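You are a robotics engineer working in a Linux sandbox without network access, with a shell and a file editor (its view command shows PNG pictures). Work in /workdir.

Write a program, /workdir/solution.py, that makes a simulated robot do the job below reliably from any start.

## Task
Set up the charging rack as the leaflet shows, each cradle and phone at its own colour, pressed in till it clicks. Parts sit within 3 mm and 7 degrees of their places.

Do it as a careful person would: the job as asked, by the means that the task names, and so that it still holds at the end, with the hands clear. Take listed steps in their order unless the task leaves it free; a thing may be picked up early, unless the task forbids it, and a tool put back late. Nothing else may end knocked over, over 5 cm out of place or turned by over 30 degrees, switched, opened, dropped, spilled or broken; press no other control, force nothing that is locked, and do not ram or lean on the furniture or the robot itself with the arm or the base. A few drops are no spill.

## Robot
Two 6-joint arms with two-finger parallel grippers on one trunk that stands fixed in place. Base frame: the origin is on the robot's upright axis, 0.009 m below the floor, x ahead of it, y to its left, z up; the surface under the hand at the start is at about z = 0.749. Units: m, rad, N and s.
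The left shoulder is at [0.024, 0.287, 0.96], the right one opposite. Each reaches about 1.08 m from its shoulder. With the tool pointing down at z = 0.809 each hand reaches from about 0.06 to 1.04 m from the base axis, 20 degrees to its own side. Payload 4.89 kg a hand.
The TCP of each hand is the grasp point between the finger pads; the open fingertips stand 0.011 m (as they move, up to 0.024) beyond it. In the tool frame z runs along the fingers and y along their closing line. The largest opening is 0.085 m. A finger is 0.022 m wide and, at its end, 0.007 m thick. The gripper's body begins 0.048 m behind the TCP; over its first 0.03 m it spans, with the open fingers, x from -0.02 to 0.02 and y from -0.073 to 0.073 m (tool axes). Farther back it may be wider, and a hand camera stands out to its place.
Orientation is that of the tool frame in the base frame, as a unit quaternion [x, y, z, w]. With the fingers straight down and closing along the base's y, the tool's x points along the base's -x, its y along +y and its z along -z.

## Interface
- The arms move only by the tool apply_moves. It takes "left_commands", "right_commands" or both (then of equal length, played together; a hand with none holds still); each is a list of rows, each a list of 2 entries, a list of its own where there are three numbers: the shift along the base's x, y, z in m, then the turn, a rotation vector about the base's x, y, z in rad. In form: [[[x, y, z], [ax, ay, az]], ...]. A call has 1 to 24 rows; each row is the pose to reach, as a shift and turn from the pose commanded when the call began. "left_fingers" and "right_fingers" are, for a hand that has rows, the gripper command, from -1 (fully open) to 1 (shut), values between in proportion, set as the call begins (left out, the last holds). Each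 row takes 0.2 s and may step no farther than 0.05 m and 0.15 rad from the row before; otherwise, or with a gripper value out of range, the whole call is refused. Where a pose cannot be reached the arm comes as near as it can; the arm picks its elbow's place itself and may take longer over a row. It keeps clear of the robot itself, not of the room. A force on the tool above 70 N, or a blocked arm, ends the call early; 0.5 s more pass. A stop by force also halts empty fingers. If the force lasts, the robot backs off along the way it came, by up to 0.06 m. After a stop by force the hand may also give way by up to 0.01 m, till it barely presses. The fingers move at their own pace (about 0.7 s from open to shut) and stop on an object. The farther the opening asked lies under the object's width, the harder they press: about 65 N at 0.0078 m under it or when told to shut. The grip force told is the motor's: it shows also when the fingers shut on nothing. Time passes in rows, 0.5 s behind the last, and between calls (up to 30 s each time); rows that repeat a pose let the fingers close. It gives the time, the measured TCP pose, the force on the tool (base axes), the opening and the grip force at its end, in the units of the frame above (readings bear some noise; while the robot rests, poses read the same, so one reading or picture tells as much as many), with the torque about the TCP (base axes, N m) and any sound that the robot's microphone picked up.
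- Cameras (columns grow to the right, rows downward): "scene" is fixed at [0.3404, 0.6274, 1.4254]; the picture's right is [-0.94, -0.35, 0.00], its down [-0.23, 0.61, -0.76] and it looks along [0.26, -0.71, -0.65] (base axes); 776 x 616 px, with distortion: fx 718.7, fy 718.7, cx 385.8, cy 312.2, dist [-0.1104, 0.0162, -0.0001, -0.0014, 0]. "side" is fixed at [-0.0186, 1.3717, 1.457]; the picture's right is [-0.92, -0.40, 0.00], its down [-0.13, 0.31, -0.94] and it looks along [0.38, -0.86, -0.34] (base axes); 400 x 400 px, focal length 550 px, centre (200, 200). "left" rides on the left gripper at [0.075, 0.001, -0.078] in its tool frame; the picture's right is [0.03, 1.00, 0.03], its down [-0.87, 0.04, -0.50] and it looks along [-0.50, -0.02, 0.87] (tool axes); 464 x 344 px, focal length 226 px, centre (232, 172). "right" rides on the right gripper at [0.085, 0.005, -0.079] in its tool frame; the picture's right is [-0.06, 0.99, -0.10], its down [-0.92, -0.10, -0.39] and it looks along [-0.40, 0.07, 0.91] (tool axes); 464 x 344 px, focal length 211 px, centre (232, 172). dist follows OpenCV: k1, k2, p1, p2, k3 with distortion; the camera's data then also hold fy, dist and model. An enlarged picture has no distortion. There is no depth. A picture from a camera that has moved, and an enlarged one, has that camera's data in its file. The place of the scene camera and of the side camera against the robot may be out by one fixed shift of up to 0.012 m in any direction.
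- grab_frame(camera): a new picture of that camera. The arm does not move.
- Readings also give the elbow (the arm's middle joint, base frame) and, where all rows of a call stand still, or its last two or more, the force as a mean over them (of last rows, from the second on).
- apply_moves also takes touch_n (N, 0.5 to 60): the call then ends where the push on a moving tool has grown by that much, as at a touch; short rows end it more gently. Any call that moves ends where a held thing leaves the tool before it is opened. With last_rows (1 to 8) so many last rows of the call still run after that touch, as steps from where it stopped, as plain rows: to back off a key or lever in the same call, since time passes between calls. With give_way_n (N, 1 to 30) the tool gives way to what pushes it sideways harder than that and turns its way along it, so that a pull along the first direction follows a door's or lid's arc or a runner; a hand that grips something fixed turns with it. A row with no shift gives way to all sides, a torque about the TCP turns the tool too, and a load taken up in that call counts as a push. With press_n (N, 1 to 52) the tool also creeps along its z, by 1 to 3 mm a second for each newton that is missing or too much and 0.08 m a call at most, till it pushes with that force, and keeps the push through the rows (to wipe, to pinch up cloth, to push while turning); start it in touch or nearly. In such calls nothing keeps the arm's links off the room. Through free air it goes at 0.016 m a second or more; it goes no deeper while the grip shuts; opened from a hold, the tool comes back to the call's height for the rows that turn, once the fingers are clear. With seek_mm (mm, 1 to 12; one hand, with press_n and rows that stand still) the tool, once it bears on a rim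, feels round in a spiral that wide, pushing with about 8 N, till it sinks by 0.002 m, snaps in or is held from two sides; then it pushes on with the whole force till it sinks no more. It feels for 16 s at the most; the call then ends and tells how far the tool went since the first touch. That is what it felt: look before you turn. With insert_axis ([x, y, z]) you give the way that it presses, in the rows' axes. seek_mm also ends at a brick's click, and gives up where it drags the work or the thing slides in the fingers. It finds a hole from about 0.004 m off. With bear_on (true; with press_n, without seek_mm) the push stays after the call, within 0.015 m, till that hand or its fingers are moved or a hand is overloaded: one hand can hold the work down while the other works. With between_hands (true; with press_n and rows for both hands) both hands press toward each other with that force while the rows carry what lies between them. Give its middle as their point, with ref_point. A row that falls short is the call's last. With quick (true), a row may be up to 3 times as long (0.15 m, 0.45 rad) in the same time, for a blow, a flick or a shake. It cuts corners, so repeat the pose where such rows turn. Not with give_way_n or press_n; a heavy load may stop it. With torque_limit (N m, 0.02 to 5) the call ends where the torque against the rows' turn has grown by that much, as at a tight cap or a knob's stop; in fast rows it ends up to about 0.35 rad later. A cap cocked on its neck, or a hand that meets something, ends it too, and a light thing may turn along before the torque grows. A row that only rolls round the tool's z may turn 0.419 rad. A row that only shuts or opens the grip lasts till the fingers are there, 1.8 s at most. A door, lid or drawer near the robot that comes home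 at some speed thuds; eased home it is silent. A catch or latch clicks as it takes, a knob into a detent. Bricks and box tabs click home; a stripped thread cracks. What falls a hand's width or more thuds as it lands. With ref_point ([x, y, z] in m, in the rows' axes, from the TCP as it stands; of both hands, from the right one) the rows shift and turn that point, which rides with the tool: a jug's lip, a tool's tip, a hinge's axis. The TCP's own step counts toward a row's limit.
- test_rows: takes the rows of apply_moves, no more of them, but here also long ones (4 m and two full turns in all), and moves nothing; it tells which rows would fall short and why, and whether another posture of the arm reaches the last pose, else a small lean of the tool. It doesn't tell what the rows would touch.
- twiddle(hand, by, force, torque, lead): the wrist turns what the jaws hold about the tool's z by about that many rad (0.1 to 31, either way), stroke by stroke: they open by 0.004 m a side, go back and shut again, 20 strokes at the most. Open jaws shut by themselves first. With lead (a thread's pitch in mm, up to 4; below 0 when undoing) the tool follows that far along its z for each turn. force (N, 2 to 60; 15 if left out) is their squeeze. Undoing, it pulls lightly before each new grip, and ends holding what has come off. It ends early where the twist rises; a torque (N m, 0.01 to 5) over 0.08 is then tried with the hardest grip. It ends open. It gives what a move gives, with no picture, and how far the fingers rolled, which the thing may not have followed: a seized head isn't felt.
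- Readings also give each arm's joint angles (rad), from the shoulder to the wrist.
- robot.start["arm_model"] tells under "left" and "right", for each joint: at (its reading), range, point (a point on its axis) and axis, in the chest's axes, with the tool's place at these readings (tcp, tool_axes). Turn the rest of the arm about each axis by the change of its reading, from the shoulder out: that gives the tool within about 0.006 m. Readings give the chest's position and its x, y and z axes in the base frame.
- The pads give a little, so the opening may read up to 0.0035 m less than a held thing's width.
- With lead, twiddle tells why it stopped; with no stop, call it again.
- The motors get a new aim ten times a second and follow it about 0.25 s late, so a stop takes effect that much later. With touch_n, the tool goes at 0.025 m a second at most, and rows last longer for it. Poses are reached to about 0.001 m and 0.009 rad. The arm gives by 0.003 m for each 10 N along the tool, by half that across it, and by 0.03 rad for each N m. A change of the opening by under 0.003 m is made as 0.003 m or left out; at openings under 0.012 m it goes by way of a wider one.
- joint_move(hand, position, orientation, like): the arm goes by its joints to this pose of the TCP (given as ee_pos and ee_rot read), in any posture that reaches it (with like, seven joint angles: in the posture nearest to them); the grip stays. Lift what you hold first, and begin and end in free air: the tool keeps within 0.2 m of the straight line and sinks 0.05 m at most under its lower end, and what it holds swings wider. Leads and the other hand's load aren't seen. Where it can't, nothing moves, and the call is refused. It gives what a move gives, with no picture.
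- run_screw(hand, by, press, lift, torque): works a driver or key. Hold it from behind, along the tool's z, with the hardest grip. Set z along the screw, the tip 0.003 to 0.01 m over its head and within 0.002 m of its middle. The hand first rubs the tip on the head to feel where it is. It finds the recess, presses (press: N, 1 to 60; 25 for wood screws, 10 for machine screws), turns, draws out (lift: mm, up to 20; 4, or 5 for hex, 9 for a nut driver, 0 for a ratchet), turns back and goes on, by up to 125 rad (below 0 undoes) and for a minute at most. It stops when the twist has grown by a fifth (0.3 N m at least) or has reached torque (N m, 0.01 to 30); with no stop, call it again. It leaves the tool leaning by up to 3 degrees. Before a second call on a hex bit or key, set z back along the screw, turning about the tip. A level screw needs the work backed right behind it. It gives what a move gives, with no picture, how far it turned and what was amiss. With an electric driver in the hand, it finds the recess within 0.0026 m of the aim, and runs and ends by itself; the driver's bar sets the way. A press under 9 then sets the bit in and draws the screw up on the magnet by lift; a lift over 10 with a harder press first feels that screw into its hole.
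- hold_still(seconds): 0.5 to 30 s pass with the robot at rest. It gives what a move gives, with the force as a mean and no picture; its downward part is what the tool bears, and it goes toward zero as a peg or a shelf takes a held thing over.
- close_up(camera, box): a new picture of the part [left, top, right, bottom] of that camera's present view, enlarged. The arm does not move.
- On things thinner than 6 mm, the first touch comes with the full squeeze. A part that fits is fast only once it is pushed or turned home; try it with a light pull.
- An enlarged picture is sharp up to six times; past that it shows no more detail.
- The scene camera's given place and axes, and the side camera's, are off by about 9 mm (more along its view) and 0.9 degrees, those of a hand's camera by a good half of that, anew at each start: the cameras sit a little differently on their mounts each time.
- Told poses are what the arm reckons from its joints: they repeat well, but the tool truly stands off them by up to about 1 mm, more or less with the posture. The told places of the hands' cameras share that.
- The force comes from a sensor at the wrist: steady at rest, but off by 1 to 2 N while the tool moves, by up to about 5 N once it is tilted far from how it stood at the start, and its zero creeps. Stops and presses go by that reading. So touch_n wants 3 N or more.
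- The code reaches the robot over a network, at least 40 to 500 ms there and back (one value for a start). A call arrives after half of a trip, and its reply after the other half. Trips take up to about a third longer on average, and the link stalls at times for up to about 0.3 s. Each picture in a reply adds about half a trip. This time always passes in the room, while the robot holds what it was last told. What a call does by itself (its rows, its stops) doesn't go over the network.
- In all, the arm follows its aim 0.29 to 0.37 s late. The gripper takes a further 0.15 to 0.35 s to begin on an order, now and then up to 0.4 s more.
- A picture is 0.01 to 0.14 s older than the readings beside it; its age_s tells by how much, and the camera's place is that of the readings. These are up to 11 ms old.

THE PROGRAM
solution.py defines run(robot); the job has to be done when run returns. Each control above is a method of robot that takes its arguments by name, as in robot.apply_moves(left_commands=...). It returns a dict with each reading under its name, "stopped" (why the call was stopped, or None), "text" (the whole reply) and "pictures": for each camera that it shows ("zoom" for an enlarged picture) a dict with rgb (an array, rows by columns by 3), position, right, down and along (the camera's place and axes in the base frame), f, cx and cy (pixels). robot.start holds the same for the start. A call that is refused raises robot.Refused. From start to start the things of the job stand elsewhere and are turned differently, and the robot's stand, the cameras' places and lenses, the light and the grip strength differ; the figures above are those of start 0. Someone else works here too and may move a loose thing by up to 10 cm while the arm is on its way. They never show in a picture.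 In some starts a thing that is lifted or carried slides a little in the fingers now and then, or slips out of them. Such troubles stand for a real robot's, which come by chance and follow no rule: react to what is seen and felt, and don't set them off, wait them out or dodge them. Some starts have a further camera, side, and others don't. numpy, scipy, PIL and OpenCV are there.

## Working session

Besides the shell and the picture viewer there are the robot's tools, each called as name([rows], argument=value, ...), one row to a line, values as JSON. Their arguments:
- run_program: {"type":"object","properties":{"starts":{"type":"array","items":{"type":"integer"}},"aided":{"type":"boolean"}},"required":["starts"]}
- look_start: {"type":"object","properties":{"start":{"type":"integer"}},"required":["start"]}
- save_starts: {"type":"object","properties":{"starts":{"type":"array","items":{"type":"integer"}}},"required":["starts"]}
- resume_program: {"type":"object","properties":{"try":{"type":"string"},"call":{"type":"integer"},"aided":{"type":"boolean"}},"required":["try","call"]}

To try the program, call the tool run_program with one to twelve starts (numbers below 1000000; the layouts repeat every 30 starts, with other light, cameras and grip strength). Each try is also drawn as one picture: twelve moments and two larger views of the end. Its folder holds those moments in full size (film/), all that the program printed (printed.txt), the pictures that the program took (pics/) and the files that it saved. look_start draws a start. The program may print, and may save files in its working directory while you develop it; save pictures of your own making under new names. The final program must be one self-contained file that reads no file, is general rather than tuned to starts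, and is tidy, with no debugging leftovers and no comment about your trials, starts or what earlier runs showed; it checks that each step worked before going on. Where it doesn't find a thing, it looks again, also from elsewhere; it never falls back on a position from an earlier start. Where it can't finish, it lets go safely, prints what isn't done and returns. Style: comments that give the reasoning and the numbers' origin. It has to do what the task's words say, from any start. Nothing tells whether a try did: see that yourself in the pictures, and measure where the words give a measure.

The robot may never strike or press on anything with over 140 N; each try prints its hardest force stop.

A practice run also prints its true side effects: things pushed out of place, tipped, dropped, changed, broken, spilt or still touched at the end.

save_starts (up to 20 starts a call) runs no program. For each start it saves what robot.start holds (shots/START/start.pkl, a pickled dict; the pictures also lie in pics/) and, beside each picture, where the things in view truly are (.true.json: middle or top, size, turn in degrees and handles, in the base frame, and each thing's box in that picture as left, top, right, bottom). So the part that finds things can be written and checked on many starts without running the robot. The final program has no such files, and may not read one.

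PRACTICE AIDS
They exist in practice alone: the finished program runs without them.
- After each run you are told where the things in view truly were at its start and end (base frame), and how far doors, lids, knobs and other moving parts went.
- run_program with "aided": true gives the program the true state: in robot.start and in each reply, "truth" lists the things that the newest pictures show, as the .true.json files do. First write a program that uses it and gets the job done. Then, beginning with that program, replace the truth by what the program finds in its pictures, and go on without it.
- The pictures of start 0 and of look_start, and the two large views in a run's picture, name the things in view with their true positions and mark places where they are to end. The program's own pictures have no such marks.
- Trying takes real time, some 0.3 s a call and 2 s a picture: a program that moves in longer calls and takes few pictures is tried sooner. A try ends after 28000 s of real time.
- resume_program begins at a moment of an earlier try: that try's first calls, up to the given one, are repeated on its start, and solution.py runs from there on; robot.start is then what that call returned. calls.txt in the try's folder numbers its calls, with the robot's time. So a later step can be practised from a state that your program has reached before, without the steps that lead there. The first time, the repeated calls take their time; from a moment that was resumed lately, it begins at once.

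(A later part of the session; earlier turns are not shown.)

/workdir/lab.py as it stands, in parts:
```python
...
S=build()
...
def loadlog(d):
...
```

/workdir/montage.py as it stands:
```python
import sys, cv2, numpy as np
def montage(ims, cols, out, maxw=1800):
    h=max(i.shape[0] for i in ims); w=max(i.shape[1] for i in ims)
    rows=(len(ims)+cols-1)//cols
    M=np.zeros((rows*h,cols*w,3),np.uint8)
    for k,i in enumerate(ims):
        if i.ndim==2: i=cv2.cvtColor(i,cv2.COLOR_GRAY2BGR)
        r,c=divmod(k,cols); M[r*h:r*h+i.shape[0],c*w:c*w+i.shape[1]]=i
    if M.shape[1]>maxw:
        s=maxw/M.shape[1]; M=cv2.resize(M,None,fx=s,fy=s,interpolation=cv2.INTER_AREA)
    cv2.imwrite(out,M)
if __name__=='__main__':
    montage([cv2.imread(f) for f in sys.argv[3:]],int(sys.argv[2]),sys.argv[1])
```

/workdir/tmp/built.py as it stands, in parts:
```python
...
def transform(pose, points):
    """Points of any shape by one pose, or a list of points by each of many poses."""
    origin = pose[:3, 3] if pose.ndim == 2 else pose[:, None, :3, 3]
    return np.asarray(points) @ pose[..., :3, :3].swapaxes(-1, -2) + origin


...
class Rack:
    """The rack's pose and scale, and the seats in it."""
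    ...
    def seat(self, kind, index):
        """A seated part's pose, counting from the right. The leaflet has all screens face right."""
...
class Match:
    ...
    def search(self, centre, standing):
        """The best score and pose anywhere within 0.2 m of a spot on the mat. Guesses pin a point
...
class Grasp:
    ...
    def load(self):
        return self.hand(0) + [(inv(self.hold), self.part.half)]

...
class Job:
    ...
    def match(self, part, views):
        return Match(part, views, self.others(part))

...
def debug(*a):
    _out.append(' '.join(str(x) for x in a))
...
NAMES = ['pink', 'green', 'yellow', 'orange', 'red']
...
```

```bash
cd /workdir && cat dev_common.py dev_run.py mk.sh sub.py lab.py t17.py; ls runs/ | tail -30; ls runs/014_start31
```

```text
# ---- development harness
import pickle, time, traceback
np.set_printoptions(precision=1, suppress=True, linewidth=200)
_out = []
def debug(*a):
    _out.append(' '.join(str(x) for x in a))
class Spy:
    def __init__(self, robot):
        self.r = robot; self.start = robot.start; self.Refused = robot.Refused; self.log = []; self.calls = []; self.tag = ''; self.last = robot.start
        self.truth = robot.start.get('truth'); self.extra=None
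    def __getattr__(self, name):
        def call(**kw):
            r = getattr(self.r, name)(**kw)
            if 't' in r: self.last = r
            self.calls.append((name, kw, {k: v for k, v in r.items() if k not in ('pictures', 'truth')}))
            if r.get('stopped') and 'as much as was asked' not in r['stopped']: debug('   STOP', r.get('t'), r['stopped'])
            if r.get('heard') and r['heard'] != 'snap': debug('   HEARD', r.get('t'), r['heard'])
            for k, p in r['pictures'].items():
                self.truth = r.get('truth')
                self.log.append(dict(tag=self.tag, cam=kw['camera'], pic=p, truth=r.get('truth'), extra=self.extra, reading={k: v for k, v in self.last.items() if k not in ('pictures', 'truth', 'text')}))
            return r
        return call
    def save(self, **more):
        open('debug.txt', 'w').write('\n'.join(_out) + '\n')
        pickle.dump(dict(start=self.start, log=self.log, calls=self.calls, **more), open('log.pkl', 'wb'))
NAMES = ['pink', 'green', 'yellow', 'orange', 'red']
def true_pose(t):
    return make_pose(t['centre'], turn(np.radians(t['yaw']) * UP))
def true_parts(truth, scale):
    return [Part(t['name'].split()[1], NAMES.index(t['name'].split()[0]) if 'grey' not in t['name'] else None, scale, true_pose(t)) for t in truth]
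import inspect as _inspect
def _hook(job, spy):
    pic = Arm.picture
    def picture(self, points):
        spy.tag = '/'.join(f.function for f in _inspect.stack(0)[1:3])
        g = job.grasp
        spy.extra = job.rack and dict(part=g and job.parts.index(g.part), parts=[(p.kind, p.colour, p.pose) for p in job.parts], places=[p.place for p in job.parts], rack=job.rack.pose, hold=g and g.hold, arm=g and g.arm.name, centre=np.mean(points, 0))
        return pic(self, points)
    Arm.picture = picture
def verdict(job, spy):
    spy.tag = 'scene'; spy.grab_frame(camera='scene')
    if spy.truth:
        bad = []
        for t in spy.truth:
            c, k = t['name'].split()
            seats = [job.rack.seat(k, i) for i in (range(6) if c == 'grey' else [NAMES.index(c)])]
            s = min(seats, key=lambda s: norm(s[:3, 3] - t['centre'])); d = norm(s[:3, 3] - t['centre'])
            y = np.degrees(wrap(np.radians(t['yaw']) - np.arctan2(s[1, 0], s[0, 0]))); y = y if k == 'phone' else (y + 90) % 180 - 90
            if d > 0.003 or abs(y) > 5 or t['tilt'] > 4: bad.append((t['name'], round(d * 1000, 1), round(y), t['tilt']))
        print('VERDICT', len(spy.truth), bad)
def run(robot, make=None):
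    spy = Spy(robot); job = (make or Job)(spy); job.spy = spy; t0 = time.time(); _hook(job, spy)
    try:
        try: job.work()
        except Trouble as e: print('FATAL', e); debug(traceback.format_exc())
        job.park(job.left); job.park(job.right)
        print('undone', job.undone(), 't', spy.last['t']); verdict(job, spy)
    except Exception:
        debug(traceback.format_exc()); print('EXC', traceback.format_exc()[-300:])
    debug('real', time.time() - t0)
    spy.save(err={a.name: a.mount_error for a in (job.left, job.right)}, rack=job.rack and (job.mat, job.rack.scale), colours={a.name: (a.white, a.hues) for a in (job.left, job.right)})
#!/bin/sh
# usage: mk.sh [dev file]  -> solution.py   (without a dev file, the debug lines are left out)
cd /workdir
if [ -n "$1" ]; then cat src/*.py dev_common.py "$1" > solution.py; else cat src/*.py | grep -v '^ *debug(' > solution.py; fi
python3 -c "import ast;ast.parse(open('solution.py').read())"
def sub(p,a,b):
    p='/workdir/src/'+p if not p.startswith(('dev','/')) else p
    s=open(p).read(); assert a in s,(p,a); open(p,'w').write(s.replace(a,b,1))
def cut(p,a,b,new):
    p='/workdir/src/'+p if not p.startswith(('dev','/')) else p
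    s=open(p).read(); i=s.index(a); j=s.index(b,i+1); open(p,'w').write(s[:i]+new+s[j:])
import pickle,glob,numpy as np,cv2,types,sys
from montage import montage
def build():
    src=''.join(open(f).read() for f in sorted(glob.glob('/workdir/src/*.py')))+open('/workdir/dev_common.py').read()
    open('/workdir/tmp/built.py','w').write(src)
    m=types.ModuleType('S'); exec(compile(src,'/workdir/tmp/built.py','exec'),m.__dict__); return m
S=build()
np.set_printoptions(precision=3,suppress=True,linewidth=200)
class FakeRobot:
    def __init__(s,start): s.start=start
def loadlog(d):
    L=pickle.load(open(d+'/log.pkl','rb'))
    r=FakeRobot(L['start'])
    arms={n:S.Arm(r,n) for n in ('left','right')}
    arms['left'].partner,arms['right'].partner=arms['right'],arms['left']
    for n in arms:
        if L.get('err'): arms[n].mount_error=L['err'][n]
    views=[]
    for e in L['log']:
        if e['cam'] not in arms: continue
        a=arms[e['cam']]
        for b in arms.values(): b.reading=e['reading']
        v=S.View(a,e['pic']); v.tag=e['tag']; v.truth=e['truth']; v.extra=e['extra']; v.reading=e['reading']; views.append(v)
    rack=None
    if L.get('rack'):
        rack=S.Rack(np.eye(4),0.048*L['rack'][1]); rack.pose=L['rack'][0]
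        for a in arms.values():
            if 'colours' in L: a.white,a.hues=L['colours'][a.name]; continue
            mine=[v for v in views if v.arm is a]
            for v in mine: v.zoom=abs(v.focal-a.lens['f'])>1
            F=[rack.measure(v) for v in mine if v.tag=='cal' and v.zoom]
            a.white=np.median([x[2] for f in F for x in f.values()],0)
            a.hues=S.chroma(np.array([np.median([f[b][1]/f[b][2] for f in F if b in f],0) for b in range(5)]))
            def teal(vs):
                px=np.concatenate([v.rgb[::4,::4].reshape(-1,3) for v in vs]); return np.median(px[(px[:,1:].min(1)>1.3*px[:,0])&(px[:,1]>40)],0)
            full=[v for v in mine if not v.zoom]
            if full:   # old logs: give whole frames the close-ups' cast
                g=teal([v for v in mine if v.zoom])/teal(full)
                for v in full: v.rgb=v.rgb*np.float32(g/g[1])
    return L,arms,views,rack
def layout(d):
    from util import load
    s=int(d.split('start')[1])
    L,arms,views,rack=loadlog(d)
    st,T=load(s)
    return L,arms,views,rack,S.true_parts(T,rack.scale)
DIRS=sorted(glob.glob('runs/010_start*'),key=lambda d:int(d.split('start')[1]))+['runs/009_start3']
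def bgr(v,g=260): return np.uint8(np.clip(v.balanced,0,None)**0.75*g*0.9).clip(0,255)[...,::-1].copy() if 0 else np.uint8(np.clip(np.clip(v.balanced,0,None)**0.75*g*0.9,0,255))[...,::-1].copy()
def draw(v,parts,k=2,cols=None):
    im=cv2.resize(bgr(v),None,fx=k,fy=k,interpolation=cv2.INTER_CUBIC)
    for i,p in enumerate(parts):
        m,r,a,b=p.edges; ray=m-S.transform(np.linalg.inv(p.pose),v.pose[:3,3])
        on=(ray*a).sum(1)*(ray*b).sum(1)<0; o=S.unit(np.cross(r,ray)); o*=np.sign((o*(a+b)).sum(1))[:,None]
        for q,w in zip((m+p.bevel*o)[on],r[on]):
            e=(v.project(S.transform(p.pose,[q-w/4,q+w/4]))+0.5)*k-0.5
            if np.abs(e).max()<5000: cv2.line(im,tuple(np.int32(e[0]*16)),tuple(np.int32(e[1]*16)),cols[i] if cols else (0,255,255),1,cv2.LINE_AA,4)
    return im
def drawbox(im,v,box,k,col=(0,255,255)):
    c=(v.project(S.box_corners(*box))+0.5)*k-0.5
    if np.abs(c).max()>5000: return
    for i in range(8):
        for b in (1,2,4):
            if not i&b: cv2.line(im,tuple(np.int32(c[i]*16)),tuple(np.int32(c[i|b]*16)),col,1,cv2.LINE_AA,4)
# offline: take_stock on logged surveys, then plan the whole job
from lab import *
import time
np.set_printoptions(precision=1,suppress=True,linewidth=250)
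def mkjob(L,arms,rack):
    j=S.Job(FakeRobot(L['start'])); j.left,j.right=arms['left'],arms['right']; j.rack=rack; j.mat=rack.pose.copy(); return j
def job(d):
    L,arms,views,rack,truth=layout(d); j=mkjob(L,arms,rack); S._out.clear(); t0=time.time()
    it=iter(('cradle','divider','phone'))
    def lr(*a): k=next(it); return [v for v in views if v.tag==k]
    j.look_round=lr; j.take_stock(); out=[]
    for p,o in zip(j.parts,S._out):
        if p.pose is None: out.append('LOST '+o); continue
        t=min([t for t in truth if (t.kind,t.colour)==(p.kind,p.colour)],key=lambda t:S.distance_and_angle(t.pose,p.pose)[0])
        dd,a=S.distance_and_angle(t.pose,p.pose)
        if dd>0.002 or p.pose[2,2]<0.99 or (a>0.05 if p.kind=='phone' else min(a,np.pi-a)>0.05): out.append('BAD %.1f %.0f %s'%(dd*1000,np.degrees(a),o))
    sc=np.array([float(o.split('[')[0].split()[-1]) for o in S._out])
    mer=[np.sort(np.array(o.split('[')[1].strip(']').split(),float))[::-1] if '[' in o else np.zeros(4) for o in S._out]
    mg=np.array([m[0]-m[1 if i>10 else 2] for i,m in enumerate(mer)]); t1=time.time(); seq=[]
    while True:
        g=next(filter(None,map(j.choose,S.ROWS)),None)
        if not g: break
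        p=g.part; i=j.free_seat(p); p.place=i; p.pose=rack.seat(p.kind,i); seq.append('%s%d%s%.0f'%(g.arm.name[0],i,'H' if g.goal is None else 'e' if g.axis else ':',g.cost))
    return d[9:],'%.0f %.0f'%(t1-t0,time.time()-t1),[round(100*x.min()) for x in np.split(sc,[5,11])],[round(x.min()) for x in np.split(mg,[5,11])],len(seq),' '.join(seq),out
if __name__=='__main__':
    cv2.setNumThreads(1)
    from multiprocessing import Pool
    with Pool(2) as P:
        for r in P.imap(job,DIRS[1::2]): print(*r,flush=True)
010_start6
010_start7
010_start8
011_start1
011_start14
012_start1
013_start0
013_start10
013_start11
013_start12
013_start2
013_start3
013_start4
013_start5
013_start6
013_start7
013_start8
013_start9
014_start30
014_start31
014_start33
014_start34
014_start35
014_start38
014_start40
014_start42
014_start44
014_start45
014_start47
014_start49
calls.txt
debug.txt
film
film.png
log.pkl
pics
printed.txt
solution.py
```

```bash
cd /workdir && cut -c1-170 runs/014_start31/debug.txt | grep -v '  stock\|merit' | head -130
```

```text
161.3 cradle for bay 1 from the right right cost 0.3 axis 0 [ 0.  0. -1.] 
  again 0.97 0.97 [ 0.1  0.1 -0.1]
  held 0.77 [ 0.1 -0.4 -0.5] [ 0.3  0.  -0. ]
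  proud 0.8 [] 
  pressed [-1.8 -1.8 11.4] [ 0.4  0.6 -1.3] [-0.3 -0.1 -6.9] ['snap']
207.8 cradle for bay 2 from the right right cost 0.6 axis 0 [ 0.  0. -1.] 
  again 0.85 0.86 [ 0.1  0.1 -0.1]
  held 0.84 [-0.   0.4 -0. ] [-0.2  0.  -0. ]
  proud -0.3 ['snap'] 
  pressed [0. 0. 0.] [0. 0. 0.] [0. 0. 0.] ['snap']
240.7 cradle for bay 3 from the right right cost -0.3 axis 0 [ 0.  0. -1.] 
  again 0.99 0.99 [0.1 0.2 0. ]
  held 0.86 [ 0.2  0.1 -0.6] [ 0.3  0.  -0. ]
  proud 1.1 [] 
  pressed [0.3 1.1 5.2] [-0.2 -0.2 -1.2] [-0.1 -0.  -4.6] ['snap']
275.7 cradle for bay 4 from the right right cost -0.4 axis 0 [ 0.  0. -1.] 
  again 0.98 0.98 [-0.   0.1 -0. ]
  held 0.85 [ 0.   0.2 -0.5] [-0.1  0.   0. ]
  proud 0.2 ['snap'] 
  pressed [0. 0. 0.] [0. 0. 0.] [0. 0. 0.] ['snap']
307.9 cradle for bay 5 from the right right cost 1.3 axis 0 [-0.  -0.5 -0.9] 
  again 0.98 0.98 [-0.1 -0.   0. ]
  held 0.87 [-0.  -0.2  0. ] [ 0.5 -0.   0. ]
  proud 1.6 [] 
  pressed [-1.8  0.5  5.7] [-0.3  0.4 -1.2] [-0.4  0.  -4.6] ['snap']
343.1 divider left cost -0.3 axis 0 [ 0.  0. -1.] 
  again 0.58 0.58 [-0.2  0.   0. ]
  held 0.57 [ 0.  -0.2 -0.4] [ 0.   0.  -0.1]
  proud 7.3 [] 
  held 0.54 [ 0.  -0.5  0.2] [ 0.2  0.  -0. ]
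  proud 0.1 [] 
  pressed [-3.   1.1 13.8] [ 0.3 -0.1  0. ] [-0.   0.  -6.9] []
394.6 divider left cost -0.3 axis 0 [ 0.  0. -1.] 
  again 0.65 0.65 [-0.1 -0.   0.1]
  held 0.46 [0.  0.1 0.4] [ 0.  0. -0.]
  proud 0.1 [] 
  pressed [-4.4  3.4 11.2] [ 0.1 -0.1  0. ] [ 0.2 -0.2 -4.6] []
432.8 divider left cost -0.3 axis 0 [ 0.  0. -1.] 
  again 0.59 0.60 [-0.  0. -0.]
  held 0.56 [ 0.1 -1.7  0.4] [-0.2  0.  -0. ]
  proud 0.1 [] 
  pressed [ 0.7 -0.2  9.4] [ 0.3 -0.3  0. ] [ 0.2 -0.1 -6.9] []
474.8 divider left cost -0.3 axis 0 [ 0.  0. -1.] 
  again 0.61 0.62 [-0.1 -0.   0. ]
  held 0.59 [ 0.1 -0.6  0.2] [-0.4  0.  -0. ]
  proud 0.4 [] 
  pressed [-2.6  1.2  9.1] [-0.2 -0.3 -0.2] [-0.1  0.  -4.6] []
514.1 divider left cost 1.8 axis 1 [-0.  0. -1.] 
  again 0.38 0.40 [ 0.1 -0.3  0.1]
  held 0.65 [ 0.2 -0.  -0.7] [-0.3 -0.3  0.2]
  proud -0.1 [] 
  pressed [-2.8  0.6  8.8] [-0.2  0.1  0. ] [-0.3  0.2 -4.6] []
552.6 divider left cost -0.3 axis 0 [ 0.  0. -1.] 
  again 0.63 0.63 [-0.  0.  0.]
  held 0.78 [ 0.  -0.5 -0.3] [ 0.4  0.  -0. ]
  proud 0.1 [] 
  pressed [ 0.7 -0.1 11.4] [ 0.1  0.  -0.2] [-0.2  0.2 -6.9] []
591.4 phone for bay 1 from the right right cost 0.2 axis 0 [ 0.  0. -1.] 
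  again 0.71 0.70 [0.3 0.1 0.1]
  held 0.65 [ 0.1 -0.7 -0.2] [ 0.2 -0.  -0. ]
  proud 1.0 [] 
  pressed [-2.  -0.4 16.1] [ 0.2 -0.4 -1. ] [-0.5 -0.3 -9.2] ['snap']
640.0 phone for bay 2 from the right right cost 0.8 axis 0 [ 0.  0. -1.] 
  again 0.68 0.50 [-0.5 -0.1  0.1]
  held 0.73 [-0.1  0.4 -1.8] [-0.3 -0.  -0. ]
  proud -1.3 [] 
  pressed [0. 0. 0.] [0. 0. 0.] [0. 0. 0.] []
  touch 0.9 tilt 0.0
  pressed [-1.4 -0.2 11.4] [ 0.2  0.7 -1.2] [-0.1  0.  -6.9] ['snap']
692.2 phone for bay 3 from the right right cost -0.1 axis 0 [ 0.  0. -1.] 
  again 0.91 0.90 [-0.1 -0.  -0. ]
  held 0.80 [-0.  -1.2 -0.8] [-0.5  0.1  0. ]
  proud 0.7 [] 
  pressed [-1.4 -0.4 13.8] [-0.1  0.3 -1.2] [-0.3 -0.2 -9.2] ['snap']
744.7 phone for bay 4 from the right right cost -0.4 axis 0 [ 0.  0. -1.] 
  again 0.73 0.73 [-0.2  0.1  0. ]
  held 0.76 [-0.  -0.4 -0.1] [ 0.2 -0.   0. ]
  proud 1.6 [] 
  pressed [-1.9 -1.  15.8] [ 0.1  0.1 -1.3] [-0.5 -0.1 -9.2] ['snap']
785.3 phone for bay 5 from the right right cost -0.4 axis 0 [ 0.  0. -1.] 
  again 0.74 0.69 [ 0.4 -0.1 -0.1]
  held 0.73 [ 0.  -0.6 -1. ] [-0.  0. -0.]
  proud 0.5 [] 
  pressed [-1.4 -0.6 10.1] [-0.1 -0.3 -1.1] [-0.1 -0.1 -6.9] ['snap']
  review divider 0 0.16 0.2 0.2
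  review divider 2 0.02 0.8 0.6
  review divider 1 0.02 0.2 0.2
  review divider 5 0.15 0.6 0.4
  review divider 3 0.02 0.5 0.8
  review divider 4 0.02 0.5 0.3
  search divider 0.01 [691.4 -11.8 775.4] False
  search divider 0.12 [694.7  -6.4 802.3] False
  search divider 0.02 [690.4  -1.5 778.7] False
  search divider 0.29 [688.7  -8.  796.5] [22.8 16.4 96. ]
  review divider 0 0.15 0.2 0.3
  review divider 5 0.20 1.1 0.8
  review divider None 0.24 2.8 0.7
  search divider 0.01 [ 665.4 -100.4  779.4] False
  search divider 0.00 [667.2 -90.1 781.8] False
  search divider 0.00 [ 640.6 -112.2  792.2] False
  search divider 0.42 [ 378.6 -102.5  759.9] [  0.   0. 100.]
  search divider 0.41 [415.   39.3 759.8] [  0.  -0. 100.]
  search divider 0.46 [395.2 -35.6 760.4] [ -0.   0. 100.]
905.0 divider left cost 0.1 axis 0 [ 0.  0. -1.] HANDOVER
  again 0.44 0.45 [ 0.6  0.  -0. ]
  TROUBLE the fingers did not get round it
  review divider None 0.24 1.6 2.1
  search divider 0.23 [365.1 -99.1 770.6] False
  review divider 0 0.01 0.5 0.9
  review divider None 0.45 0.5 0.6
  review divider 5 0.02 0.3 0.4
  review divider None 0.45 0.9 0.4
  search divider 0.44 [ 374.9 -117.4  760.7] [  0.   0. 100.]
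  search divider 0.41 [432.9 109.6 760.2] [  0.   0. 100.]
  search divider 0.31 [448.4 179.4 758.9] [ 6.6  8.1 99.5]
984.7 divider left cost 0.3 axis 0 [-0.  -0.3 -1. ] HANDOVER
   STOP 1005.0 stopped in row 21 (left hand): the force on the tool passed its limit at 112 N (the readings are from after the stop); the commanded pose is now the measur
  TROUBLE stopped in row 21 (left hand): the force on the tool passed its limit at 112 N (the readings are from after the stop); the commanded pose is now the measured on
  search divider 0.44 [701.7  39.7 779. ] [ -0.  -0. 100.]
1083.0 divider left cost 2.8 axis 1 [ 0.5 -0.  -0.9] 
  again 0.35 0.41 [ 0.2 -0.1 -0. ]
  held 0.60 [-0.6 -0.   0.1] [ 0.1  0.6 -0.2]
  proud 29.2 [] 
  held 0.57 [ 0.7 -0.  -0.4] [-0.7 -0.9  0.3]
  proud 44.4 [] 
  held 0.56 [-0.8  0.  -0.1] [-0.  -0.2  0.2]
  proud 62.4 [] 
  held 0.59 [ 0.8  0.  -1.1] [-0.1  0.5 -0.6]
  proud 65.8 [] 
  held 0.57 [-0.1  0.   2.4] [ 0.4  0.3 -0.1]
```

```bash
cd /workdir && cat > brief.py <<'E'
import sys,re
# compact view of debug.txt: one line per part, up to the first review of a seated divider unless -a
full='-a' in sys.argv
for d in [a for a in sys.argv[1:] if a[0]!='-']:
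    print('==',d); line=''
    for l in open(d+'/debug.txt'):
        l=l.rstrip(); w=l.split()
        if not w: continue
        if w[0]=='stock':
            s=float(l.split('[')[0].split()[-1])
            if s<0.33: line+=' STOCK %s %.2f'%(w[1],s)
        elif re.match(r'\d',l):
            print(line[:260]); m=re.match(r'(\S+) (\w+)(?: for bay (\d) from the right)? (\w+) cost (\S+) axis (\d)',l)
            line='%4.0f %s%s %s c%s a%s%s'%(float(m[1]),m[2][0],m[3] or '',m[4][0],m[5],m[6],' HANDOVER'*('HANDOVER' in l))
        elif w[0]=='again': line+=' ag%s/%s'%(w[1][1:],w[2][1:])
        elif w[0]=='held': line+=' h%s'%w[1][1:]
        elif w[0]=='proud': line+=' pr%s%s%s'%(w[1],'!'*('snap' in l),' UNTR'*('UNTR' in l))
        elif w[0]=='pressed': line+=' P%.0f%s'%(float(l.split('[')[1].split(']')[0].split()[2]),'!'*l.endswith("'snap']"))
        elif w[0]=='touch': line+=' to%s'%w[1]
        elif w[0]=='merit': line+=' FLIPPED'*('FLIP' in l)
        elif w[0]=='review' and w[1]=='divider' and w[2]!='None' and not full: break
        elif w[0] in('review','search'): line+=' %s:%s'%(w[0][:2],w[1][0])+re.search(r' (-?\d\.\d\d) ',l)[1][1:]
        else: line+=' '+l.strip()[:60]
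    print(line[:260])
E
python3 brief.py runs/014_start{30,33,34,35,38} | grep -v 'pr-\?[01]\.[0-9]!\? P[0-9]*!\?$' ; echo; python3 brief.py runs/014_start{40,42,44,45,47,49} | grep -v 'a[01] ag.../... h... pr-\?[01]\.[0-9]!\? P[0-9]*!\?$'
```

```text
== runs/014_start30

 167 c1 r c-0.4 a0 ag.98/.98 h.85 pr1.3 P8 to0.9 P17!
 304 c2 r c0.9 a0 ag.86/.86 h.86 pr1.7 P11 to0.9 P17!
 647 p1 r c-0.4 a0 ag.59/.58 h.68 pr2.0 P17!
 733 p3 r c0.5 a0 ag.83/.88 h.83 pr2.1 P16!
 825 p5 r c-0.2 a0 ag.83/.82 h.80 pr2.3 P16!
== runs/014_start33

 186 c1 r c-0.4 a0 ag.97/.97 h.83 pr-0.0 P10 to1.0 P45! STOP 258.6 stopped in row 3 (right hand): the held thing lef
 260 c2 r c-0.5 a0 ag.82/.82 h.79 pr-0.2 P13 to1.0 P46! STOP 327.8 stopped in row 1 (right hand): the held thing lef
 329 c3 r c-0.5 a0 ag.98/.98 h.85 pr0.3 P10 to0.8 P32! STOP 390.9 stopped in row 3 (right hand): the held thing lef
 392 c4 r c-0.4 a0 ag.99/.99 h.84 pr0.6 P9 to0.9 P28! STOP 451.1 stopped in row 3 (right hand): the held thing lef
 452 c5 r c-0.4 a0 ag.98/.98 h.83 pr0.4 P13 to0.8 P43! STOP 514.3 stopped in row 3 (right hand): the held thing lef
== runs/014_start34

 175 c3 r c-0.4 a0 ag.99/.99 h.86 pr0.2 P10 to0.2 P30!
 240 c2 r c-0.2 a0 ag.89/.89 h.81 pr0.6 P13 to0.4 P44!
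 307 c4 r c0.1 a0 ag.99/.99 h.83 pr0.5 P14 to0.2 P48!
 367 c5 r c0.1 a0 ag.98/.98 h.81 pr0.9 P8 to0.3 P45!
 426 c1 r c-0.4 a0 ag.96/.96 h.83 pr1.0 P8 to0.4 P44!
== runs/014_start35

 224 c2 r c-0.1 a0 ag.86/.86 h.86 pr5.2 h.84 pr2.0 P10 to0.8 P23!
 285 c4 r c0.9 a0 ag.99/.99 h.87 pr5.7 h.87 pr8.0 h.85 pr8.1 h.86 pr2.2 P9!
 345 c3 r c0.4 a0 ag.99/.99 h.87 pr8.1 h.88 pr1.9 P10 to0.9 P13!
 543 d l c-0.1 a0 ag.46/.49 STOP 562.1 stopped in row 6 (left hand): the held thing left TROUBLE stopped in row 6 (left hand): the held thing left th re:d.39 se:d.40
 872 p3 r c3.2 a0 ag.89/.91 h.78 pr2.3 P17!
== runs/014_start38

 259 c3 r c-0.4 a0 ag.99/.99 h.82 pr1.7 P11 to0.7 P13!
 312 c4 r c0.0 a0 ag.98/.98 h.80 pr2.0 P11 to0.6 P9!
 364 c5 r c-0.1 a0 ag.00/.00 TROUBLE it has been moved se:c.89
 878 p3 r c-0.0 a0 ag.81/.82 h.82 pr2.1 P14!

== runs/014_start40

 227 c2 r c-0.4 a0 ag.84/.84 STOP 246.9 stopped in row 9 (right hand): the held thing lef TROUBLE stopped in row 9 (right hand): the held thing left t se:c.78
 385 c5 r c-0.4 a0 ag.98/.98 h.84 pr-2.1! P0!
 502 d l c-0.3 a0 ag.58/.55 STOP 523.0 stopped in row 5 (left hand): the held thing left TROUBLE stopped in row 5 (left hand): the held thing left th re:d.43 re:d.53 re:d.42 se:d.41
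 562 d l c-0.3 a0 ag.57/.57 TROUBLE the fingers did not get round it se:d.17 se:d.39
 661 d l c-0.4 a0 ag.45/.54 TROUBLE the fingers did not get round it se:d.24 se:d.41
 741 d l c-0.3 a0 ag.45/.50 TROUBLE the fingers did not get round it se:d.40
 801 d l c-0.4 a0 ag.65/.64 TROUBLE the fingers did not get round it
 878 d l c1.5 a1 ag.79/.79 h.64 pr7.0 h.57 pr6.9 h.53 pr7.1 h.55 pr7.0 h.57 pr6.3 h.60 pr-0.5 P8
1007 p1 r c-0.2 a0 ag.61/.52 h.52 pr5.1 P15!
1065 p2 r c0.1 a0 ag.70/.63 h.68 pr4.1 P15! HEARD 1103.1 pop
== runs/014_start42
 STOCK phone 0.31
 303 c3 r c1.2 a0 ag.98/.98 h.86 pr-1.0 P0 to0.7 P6!
 407 c4 l c3.2 a1 ag.97/.97 h.88 pr7.9 h.86 pr0.7! P0!
 512 d l c0.4 a0 ag.58/.57 h.54 pr8.5 h.55 pr2.0 P10
== runs/014_start44

 156 c1 r c0.4 a0 ag.95/.95 h.82 pr0.9 P10 to0.5 P35!
 220 c2 r c0.3 a0 ag.86/.84 h.83 pr0.8 P9 to0.6 P42!
 280 c3 r c0.7 a0 ag.97/.97 h.88 pr5.5 h.89 pr2.0 P10 to1.0 P38!
 346 c4 l c0.9 a0 ag.97/.97 h.83 pr1.0 P11 to0.6 P24!
 405 c5 l c0.8 a0 ag.97/.97 h.86 pr5.2 h.84 pr0.4 P10 to0.7 P21!
== runs/014_start45

 279 c4 l c0.6 a0 ag.99/.99 h.76 pr1.3 P8 to1.0 P10!
 336 c2 r c2.7 a1 ag.84/.85 h.85 pr1.5 P10 to0.6 P60
 866 p2 r c0.2 a0 ag.82/.83 h.80 pr2.5 P11!
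 973 p1 r c2.7 a1 ag.24/.24 h.47 pr0.7 P13! re:c.00
== runs/014_start47

 154 c3 r c-0.4 a0 ag.99/.99 h.85 pr0.5 P9 to1.4 P27!
 216 c2 r c-0.4 a0 ag.84/.85 h.80 pr0.9 P10 to1.4 P46!
 273 c1 r c1.7 a1 ag.91/.91 h.85 pr0.5 P14 to1.4 P44!
 332 c4 r c0.6 a0 ag.99/.99 h.80 pr0.8 P12 to1.2 P46!
 392 c5 r c-0.3 a0 ag.98/.98 h.80 pr1.5 P8 to1.4 P36!
 734 p2 r c0.6 a0 ag.82/.81 TROUBLE there is no free way for it
== runs/014_start49

 365 d l c-0.3 a0 ag.67/.67 h.50 pr8.1 h.53 pr5.3 h.54 pr-0.8 P4
 554 d l c-0.3 a0 ag.67/.67 h.58 pr7.1 h.51 pr1.0 P9
 807 p4 r c0.8 a0 ag.84/.84 h.76 pr0.3 P16! HEARD 853.7 pop
```

```bash
cd /workdir && grep -A28 '^734' runs/014_start47/debug.txt | grep -v merit | cut -c1-150; echo; grep -A14 '^80[67]' runs/014_start49/debug.txt | grep -v merit| cut -c1-150; cat > calls.py <<'E'
import pickle,sys,numpy as np
np.set_printoptions(precision=1,suppress=True,linewidth=200)
L=pickle.load(open(sys.argv[1]+'/log.pkl','rb')); a,b=float(sys.argv[2]),float(sys.argv[3])
for i,(n,kw,r) in enumerate(L['calls']):
    if 't' in r and a<=r['t']<=b and n=='apply_moves':
        h='left' if 'left_commands' in kw else 'right'; rows=kw[h+'_commands']
        print(i+1,r['t'],h[0],len(rows),np.array(rows[-1][0])*1000,{k:round(v,2) for k,v in kw.items() if 'commands' not in k} or '','->',np.array(r[h+'_ee_pos'])*1000,'F',np.array(r[h+'_force']),'w%.1f'%(r[h+'_width']*1000),r.get('heard',''),(r['stopped'] or '')[30:75])
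E
python3 calls.py runs/014_start49 838 860
```

```text
734.3 phone for bay 2 from the right right cost 0.6 axis 0 [-0.  -0.3 -1. ] 
  again 0.82 0.81 [ 0.1 -0.1 -0.1]
  TROUBLE there is no free way for it
  review divider 5 0.01 0.5 0.6
  review phone for bay 3 from the right None 0.62 0.7 0.2
  review phone for bay 5 from the right None 0.71 0.5 0.1
  search divider 0.39 [ 409.  -223.9  774.4] [ 7.4  0.2 99.7]
  search phone for bay 2 from the right 0.47 [ 562.8 -223.1  816.4] [ -0.  -0. 100.]
794.6 divider left cost -0.4 axis 0 [ 0.  0. -1.] 
  again 0.44 0.43 [ 0.3 -0.  -0. ]
  TROUBLE the fingers did not get round it
  search divider 0.17 [ 389.6 -182.2  771.2] False
  review divider 3 0.04 0.3 0.2
  review divider 2 0.02 0.9 1.3
  review divider 4 0.03 0.4 0.7
  review divider 0 0.02 1.1 1.3
  review divider 1 0.02 1.4 2.3
  search divider 0.43 [435.1  -8.2 775.6] [  0.   0. 100.]
  search divider 0.41 [448.7  96.7 775. ] [  0.  -0. 100.]
  search divider 0.42 [459.9 180.7 775.9] [ -0.   0. 100.]
  search divider 0.41 [424.1 -90.4 775.3] [  0.   0. 100.]
  search divider 0.32 [ 416.7 -151.8  776.8] [  0.  -0. 100.]
  search divider 0.21 [439.3  33.  784.1] False
  search divider 0.42 [481.6 293.4 775.1] [23.  -0.5 97.3]
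978.2 divider left cost 2.7 axis 1 [ 0.5 -0.  -0.9] 
  again 0.01 0.41 [ 0.1 -0.  -0. ]
  TROUBLE it has been moved
  review divider None 0.28 1.6 1.0
  search divider 0.16 [455.3 304.2 802.8] False

807.2 phone for bay 4 from the right right cost 0.8 axis 0 [ 0.  0. -1.] 
  again 0.84 0.84 [ 0.1  0.1 -0.1]
  held 0.76 [ 0.1 -0.3 -1.4] [ 0.1  0.1 -0. ]
  proud 0.3 [] 
  pressed [-3.1 -2.8 16.2] [ 0.3  0.2 -1. ] [-0.1 -0.4 -9.2] ['snap']
   HEARD 853.7 pop
857.3 phone for bay 5 from the right right cost -0.2 axis 0 [ 0.  0. -1.] 
  again 0.86 0.86 [-0.5 -0.1 -0.1]
  held 0.71 [ 0.1 -0.6 -1.2] [-0.1 -0.1 -0.1]
  proud 0.3 [] 
  pressed [-1.1 -1.2 15.2] [-0.1  0.7 -1.2] [-0.2 -0.4 -9.2] ['snap']
  review divider 1 0.01 0.3 0.2
  review divider 0 0.17 0.7 0.4
397 840.9 l 16 [ 114.7 -222.6 -112.1]  -> [535.  197.2 937. ] F [ 1.   0.9 -1.7] w12.0  
400 843.0 r 1 [  0.3   1.2 -10.2]  -> [553.1  63.2 906.1] F [ 0.7  1.1 -1.8] w8.8  
401 844.1 r 1 [-0.1 -0.3 -5.6]  -> [552.5  62.7 900.2] F [ 1.   1.2 -2.2] w8.8  
402 847.0 r 9 [  0.5   0.2 -17.4] {'touch_n': 7} -> [553.4  62.3 886.1] F [1.  0.8 0.7] w8.8   the force on the tool changed by as much as 
403 848.3 r 2 [ 0.   0.  -2.3]  -> [553.4  62.6 886. ] F [1.  0.  4.2] w8.8  
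404 849.6 r 2 [ 0.  -0.1 -2.3]  -> [553.7  62.6 885.9] F [ 0.3 -0.2  8.4] w8.8  
405 850.9 r 2 [-0.1 -0.1 -2.3]  -> [553.5  62.4 885.8] F [ 1.1  0.  12.4] w8.8  
406 852.2 r 2 [ 0.  -0.1 -2.3]  -> [553.7  62.5 885.1] F [-2.1 -2.  16.9] w8.8 snap 
407 853.7 r 3 [0.4 0.5 7.4]  -> [553.3  62.8 885.1] F [1.6 0.1 0.6] w8.8 pop 
408 855.6 r 3 [0 0 0] {'right_fingers': 0.6} -> [553.4  62.6 884. ] F [ 0.8  0.7 -0.3] w16.8 snap 
409 857.3 r 4 [ 0.  0. 42.]  -> [553.6  62.5 926.3] F [ 0.9  0.2 -1.2] w16.8  
```

```bash
cd /workdir && python3 calls.py runs/014_start40 1040 1110 | cut -c1-150; grep -A14 '^1007' runs/014_start40/debug.txt | grep -v merit| cut -c1-150;  python3 calls.py runs/014_start45 365 410 | cut -c1-150
```

```text
505 1041.9 r 22 [ -36.6   62.9 -105. ]  -> [670.2 -74.3 929.3] F [-0.2  0.2 -0.4] w8.4  
506 1046.1 l 16 [ 212.3 -336.8  -65.2]  -> [632.2  83.3 983.9] F [-1.5  0.2 -0.4] w12.0  
509 1048.5 r 1 [ -1.3  -1.7 -12.1]  -> [668.8 -76.1 917.5] F [-0.4 -0.3  0. ] w8.4  
510 1049.5 r 1 [ 0.1  0.1 -5.3]  -> [668.7 -76.1 912.8] F [-0.5  0.2  0.1] w8.4  
511 1052.3 r 10 [  0.2   0.1 -18. ] {'touch_n': 7} -> [669.2 -75.9 902.9] F [0.7 0.1 0. ] w8.4   the force on the tool changed by as much as 
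512 1053.5 r 2 [ 0.   0.  -2.3]  -> [669.4 -75.9 902. ] F [1.4 0.5 0. ] w8.4  
513 1054.8 r 2 [ 0.1  0.1 -2.3]  -> [669.5 -75.8 899.5] F [2.5 0.5 0.8] w8.4  
514 1056.0 r 2 [ 0.3  0.1 -2.3]  -> [669.9 -75.7 898.5] F [ 1.7 -0.4  3.7] w8.4  
515 1057.3 r 2 [ 0.1 -0.1 -2.3]  -> [670.  -76.  898.4] F [ 0.9 -0.1  9.3] w8.4  
516 1058.6 r 2 [ 0.  -0.  -2.3]  -> [670.  -75.8 898.3] F [ 0.2 -0.2 13.3] w8.4  
517 1059.8 r 2 [-0.1 -0.  -2.3]  -> [670.  -75.6 897.5] F [ 0.  -0.9 15.2] w8.4 snap 
518 1061.3 r 3 [0.3 0.3 7.6]  -> [670.2 -75.5 897.5] F [-0.1 -0.4  1.4] w8.4  
519 1063.2 r 3 [0 0 0] {'right_fingers': 0.61} -> [669.7 -75.4 897.5] F [-0.1 -0.2  0.8] w16.8  
520 1064.9 r 4 [ 0.  0. 42.]  -> [669.8 -75.2 939.7] F [-0.1  0.   0.3] w16.8  
521 1070.0 l 13 [-212.2  336.7   65.1]  -> [ 419.6  419.3 1048.8] F [ 0.4 -1.7  0. ] w12.0  
522 1071.5 r 3 [0 0 0] {'right_fingers': 0.56} -> [669.9 -75.2 939.4] F [0.  0.1 0.4] w16.8  
523 1074.8 r 12 [ -96.  -145.3  -19.5]  -> [ 573.7 -221.2  919.9] F [-0.1  0.   0.9] w16.8  
525 1076.5 r 1 [-0.1  0.3 -5.1]  -> [ 574.1 -220.2  914.9] F [-0.4 -0.3  1.3] w16.8  
526 1079.0 r 8 [ -0.5  -0.7 -39.9] {'touch_n': 5} -> [ 572.8 -221.   875.2] F [0.4 0.4 0.9] w16.8  
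527 1081.1 r 3 [0 0 0] {'right_fingers': 1.0} -> [ 572.8 -221.2  875.3] F [ 0.6 -1.3  1.1] w8.4  
528 1086.3 r 20 [ 79.6 188.   54.6]  -> [652.8 -33.1 929.5] F [0.2 0.3 0.7] w8.4  
529 1090.7 l 17 [ 193.9 -286.8  -89.6]  -> [613.7 132.9 959.2] F [-1.5 -0.1 -1.3] w12.0  
532 1093.0 r 1 [ -1.6   0.1 -10.9]  -> [651.3 -33.5 918.9] F [-0.3 -0.2 -1.1] w8.4  
533 1094.0 r 1 [-0.1  0.5 -5.3]  -> [650.4 -32.8 913.3] F [ 0.1 -0.2  0. ] w8.4  
534 1096.5 r 9 [  0.8  -0.2 -17.1] {'touch_n': 7} -> [651.8 -33.1 903.3] F [ 0.3 -0.8  1.4] w8.4   the force on the tool changed by as much as 
535 1097.8 r 2 [ 0.   0.  -2.3]  -> [651.8 -33.1 903.3] F [-0.2 -0.9  4.6] w8.4  
536 1099.1 r 2 [-0.1 -0.  -2.3]  -> [651.7 -32.7 903.2] F [-0.2 -1.3  8.1] w8.4  
537 1100.3 r 2 [-0.1 -0.1 -2.3]  -> [651.7 -33.2 903.1] F [-0.5 -0.7 11.9] w8.4  
538 1101.6 r 2 [-0.1  0.  -2.3]  -> [651.7 -33.  902.1] F [ 0.4 -0.7 16.7] w8.4 snap 
539 1103.1 r 3 [0.2 0.2 7.2]  -> [651.4 -32.5 902.2] F [ 1.9 -0.6  3.1] w8.4 pop 
540 1105.4 r 3 [0 0 0] {'right_fingers': 0.61} -> [651.6 -32.7 902.2] F [-0.1 -0.1  0.8] w16.8 snap 
541 1107.0 r 4 [ 0.  0. 42.]  -> [650.9 -32.5 943.1] F [-0.5  0.1 -0.3] w16.8  
165 367.7 r 18 [76.4 14.1  0. ]  -> [815.8  48.  830.3] F [ 0.4  0.7 -0.4] w74.8  
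166 372.2 r 18 [ 39.7   7.4 -15. ]  -> [855.   56.  815.8] F [1.  1.3 0. ] w74.8  
167 376.9 l 18 [ 330.4 -236.7 -125.8]  -> [750.4 183.7 923.4] F [-2.4  1.4  1.4] w11.9  
170 379.2 r 1 [  1.   -2.2 -15.9]  -> [856.2  53.8 800.2] F [ 0.8  0.8 -0.4] w74.8  
171 380.4 r 1 [-0.2 -0.  -5.3]  -> [856.2  53.6 794.4] F [0.5 0.8 0. ] w74.8  
172 382.9 r 7 [ -0.2   0.2 -13. ] {'touch_n': 7} -> [855.7  54.  785.9] F [0.9 1.3 2.1] w74.8   the force on the tool changed by as much as 
173 384.3 r 2 [ 0.   0.  -2.3]  -> [855.8  54.  785.7] F [0.1 1.1 5.8] w74.8  
174 385.6 r 2 [-0.1 -0.  -2.3]  -> [856.   54.  785.6] F [-1.5  0.3  8.3] w74.8  
175 387.0 r 2 [-0.4 -0.1 -2.3]  -> [855.9  53.9 785.4] F [ 0.5  1.6 12. ] w74.8  
176 388.5 r 3 [0.6 0.1 5.8]  -> [856.   54.  785.9] F [0.7 1.1 2.5] w74.8  
177 390.5 r 3 [0 0 0] {'right_fingers': -0.96} -> [855.4  54.  784.1] F [0.7 1.1 0. ] w84.0  
178 391.9 r 2 [ 0.  0. 24.]  -> [855.6  54.  807.8] F [ 0.7  0.6 -1.4] w84.0  
179 394.5 r 3 [0 0 0] {'right_fingers': 0.72} -> [855.5  54.1 807.8] F [ 0.6  0.5 -1.3] w11.6  
180 395.6 r 1 [ 0.5 -2.5 10.1]  -> [856.3  51.7 818.4] F [ 0.4  0.9 -0.3] w11.6  
181 398.4 r 8 [ -0.3  -0.1 -15.5] {'touch_n': 5} -> [856.4  51.4 806.5] F [0.2 0.9 1.3] w11.6   the force on the tool changed by as much as 
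182 399.8 r 2 [ 0.   0.  -2.3]  -> [856.1  51.  806.3] F [-0.1  0.   2.9] w11.6  
183 401.2 r 2 [-0.  -0.1 -2.3]  -> [856.5  50.7 805.9] F [-0.4 -0.7  6.1] w11.6  
184 402.5 r 2 [-0.1 -0.2 -2.3]  -> [856.4  49.4 805.2] F [ 1.4 -2.   9.3] w11.6  
185 403.9 r 2 [ 0.2 -0.4 -2.3]  -> [856.4  49.4 805.2] F [-1.7 -1.9 13.3] w11.6  
186 405.3 r 2 [-0.3 -0.4 -2.3]  -> [856.5  49.4 805.2] F [-2.2 -1.8 16.4] w11.6  
187 406.6 r 2 [-0.4 -0.4 -2.3]  -> [856.4  49.2 805.1] F [-0.3 -0.9 21.7] w11.6  
188 408.0 r 2 [-0.1 -0.3 -2.3]  -> [856.4  49.3 805.1] F [-1.  -1.2 24.9] w11.6  
189 409.4 r 2 [-0.2 -0.3 -2.3]  -> [856.4  49.  805.1] F [-2.6 -0.1 28.2] w11.6  
```

```bash
cd /workdir && python3 calls.py runs/014_start45 409 430 | cut -c1-150; cat > t20.py <<'E'
from lab import *
np.set_printoptions(precision=1,suppress=True,linewidth=250)
d=sys.argv[1]; name=sys.argv[2]
L,arms,views,rack=loadlog(d); last=None
print('scale',rack.scale)
for v in views:
    if not v.extra or not v.truth: continue
    for t in v.truth:
        if t['name']==name:
            r=S.Rack(np.eye(4),0.048*rack.scale); r.pose=v.extra['rack']
            c,k=name.split(); s=r.seat(k,S.NAMES.index(c))
            x=S.transform(np.linalg.inv(s),t['centre'])*1000; y=(t['yaw']-np.degrees(np.arctan2(s[1,0],s[0,0]))+90)%180-90
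            key=np.r_[x,y,t['tilt']]
            if last is None or np.abs(key-last).max()>0.25: print(v.reading['t'],v.tag,key)
            last=key
E
python3 t20.py runs/014_start45 'green cradle' | head -20;  python3 t20.py runs/014_start45 'yellow cradle' | head
```

```text
189 409.4 r 2 [-0.2 -0.3 -2.3]  -> [856.4  49.  805.1] F [-2.6 -0.1 28.2] w11.6  
190 410.7 r 2 [-0.4 -0.1 -2.3]  -> [856.3  49.1 805.1] F [-0.2 -0.5 31.1] w11.6  
191 412.1 r 2 [-0.1 -0.2 -2.3]  -> [856.3  49.  805. ] F [-1.4 -0.7 35.9] w11.6  
192 413.5 r 2 [-0.2 -0.2 -2.3]  -> [856.4  48.6 804.9] F [-2.4 -1.1 39.4] w11.6  
193 414.8 r 2 [-0.4 -0.3 -2.3]  -> [856.2  48.6 804.8] F [-0.7 -0.7 42.1] w11.6  
194 416.2 r 2 [-0.1 -0.2 -2.3]  -> [856.2  48.5 804.8] F [-0.8 -0.2 45.5] w11.9  
195 417.6 r 2 [-0.1 -0.2 -2.3]  -> [856.3  48.3 804.8] F [-2.4  0.7 50.5] w11.6  
196 419.0 r 2 [-0.4 -0.  -2.3]  -> [856.3  48.2 804.7] F [-2.9 -1.  53.6] w11.6  
197 420.3 r 2 [-0.5 -0.3 -2.3]  -> [856.1  48.1 804.7] F [-1.3 -0.4 56.9] w11.9  
198 421.7 r 2 [-0.2 -0.2 -2.3]  -> [856.   47.9 804.7] F [-2.4 -0.8 61.4] w11.9  
199 423.3 r 3 [ 2.6  0.5 33.6]  -> [856.2  48.  805.1] F [2.7 2.2 7.6] w11.6  
200 424.7 r 2 [ 0.  0. 20.]  -> [854.7  47.2 820.8] F [ 0.7  0.5 -0.5] w11.6  
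201 429.1 l 15 [-330.4  236.3  125.6]  -> [ 419.6  419.5 1048.8] F [0.3 0.6 0.1] w11.9  
scale 0.9390631629997875
53.4 calibrate_camera/prepare [  26. -150.  -11.    4.    0.]
252.1 look_again/pick [  25.6 -149.8  -11.     4.1    0. ]
376.9 watch/insert [-0.6 -0.2 32.   0.1  1. ]
439.8 look_again/pick [-1.  -0.6  2.   0.1  0. ]
486.8 look_again/pick [-0.  -1.2  2.  -0.1  0. ]
535.5 look_again/pick [0.  0.3 2.  0.  0. ]
683.6 look_again/pick [-0.5  0.5  2.   0.1  0. ]
881.0 look_again/pick [-0.6  0.4  2.   0.1  0. ]
932.5 look_again/pick [ 0.8 -0.1  2.  -0.   0. ]
1034.2 look_round/survey [0.2 0.1 2.  0.  0. ]
1353.7 look_round/survey [-91.1 -92.2   2.   -0.1   0. ]
1485.6 look_round/survey [-91.2 -91.6   2.   -0.3   0. ]
2131.2 look_round/survey [-90.9 -91.4   2.   -0.5   0. ]
2277.5 look_round/survey [-91.4 -91.9   2.   -0.5   0. ]
2424.3 look_round/survey [-91.  -91.5   2.   -0.4   0. ]
2688.7 look_again/pick [-91.1 -91.8   2.   -0.4   0. ]
2774.4 look_round/survey [-91.1 -91.5   2.   -0.4   0. ]
3159.0 look_round/survey [-90.9 -91.4   2.   -0.5   0. ]
3290.1 look_round/survey [-91.1 -91.4   2.   -0.4   0. ]
scale 0.9390631629997875
53.4 calibrate_camera/prepare [ 107.7 -139.9  -11.     6.     0. ]
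252.1 look_again/pick [ 107.3 -139.6  -11.     6.1    0. ]
439.8 look_again/pick [ 107.2 -139.9  -11.     6.1    0. ]
454.0 watch/insert [ 0.1  0.6 32.   0.1  1. ]
486.8 look_again/pick [ 1.  -0.9  0.  -0.1  0. ]
535.5 look_again/pick [ 1.  -0.4  0.   0.   0. ]
683.6 look_again/pick [ 0.5 -0.2  0.   0.1  0. ]
881.0 look_again/pick [ 0.4 -0.4  0.   0.1  0. ]
932.5 look_again/pick [ 0.8 -0.7  0.  -0.   0. ]
```

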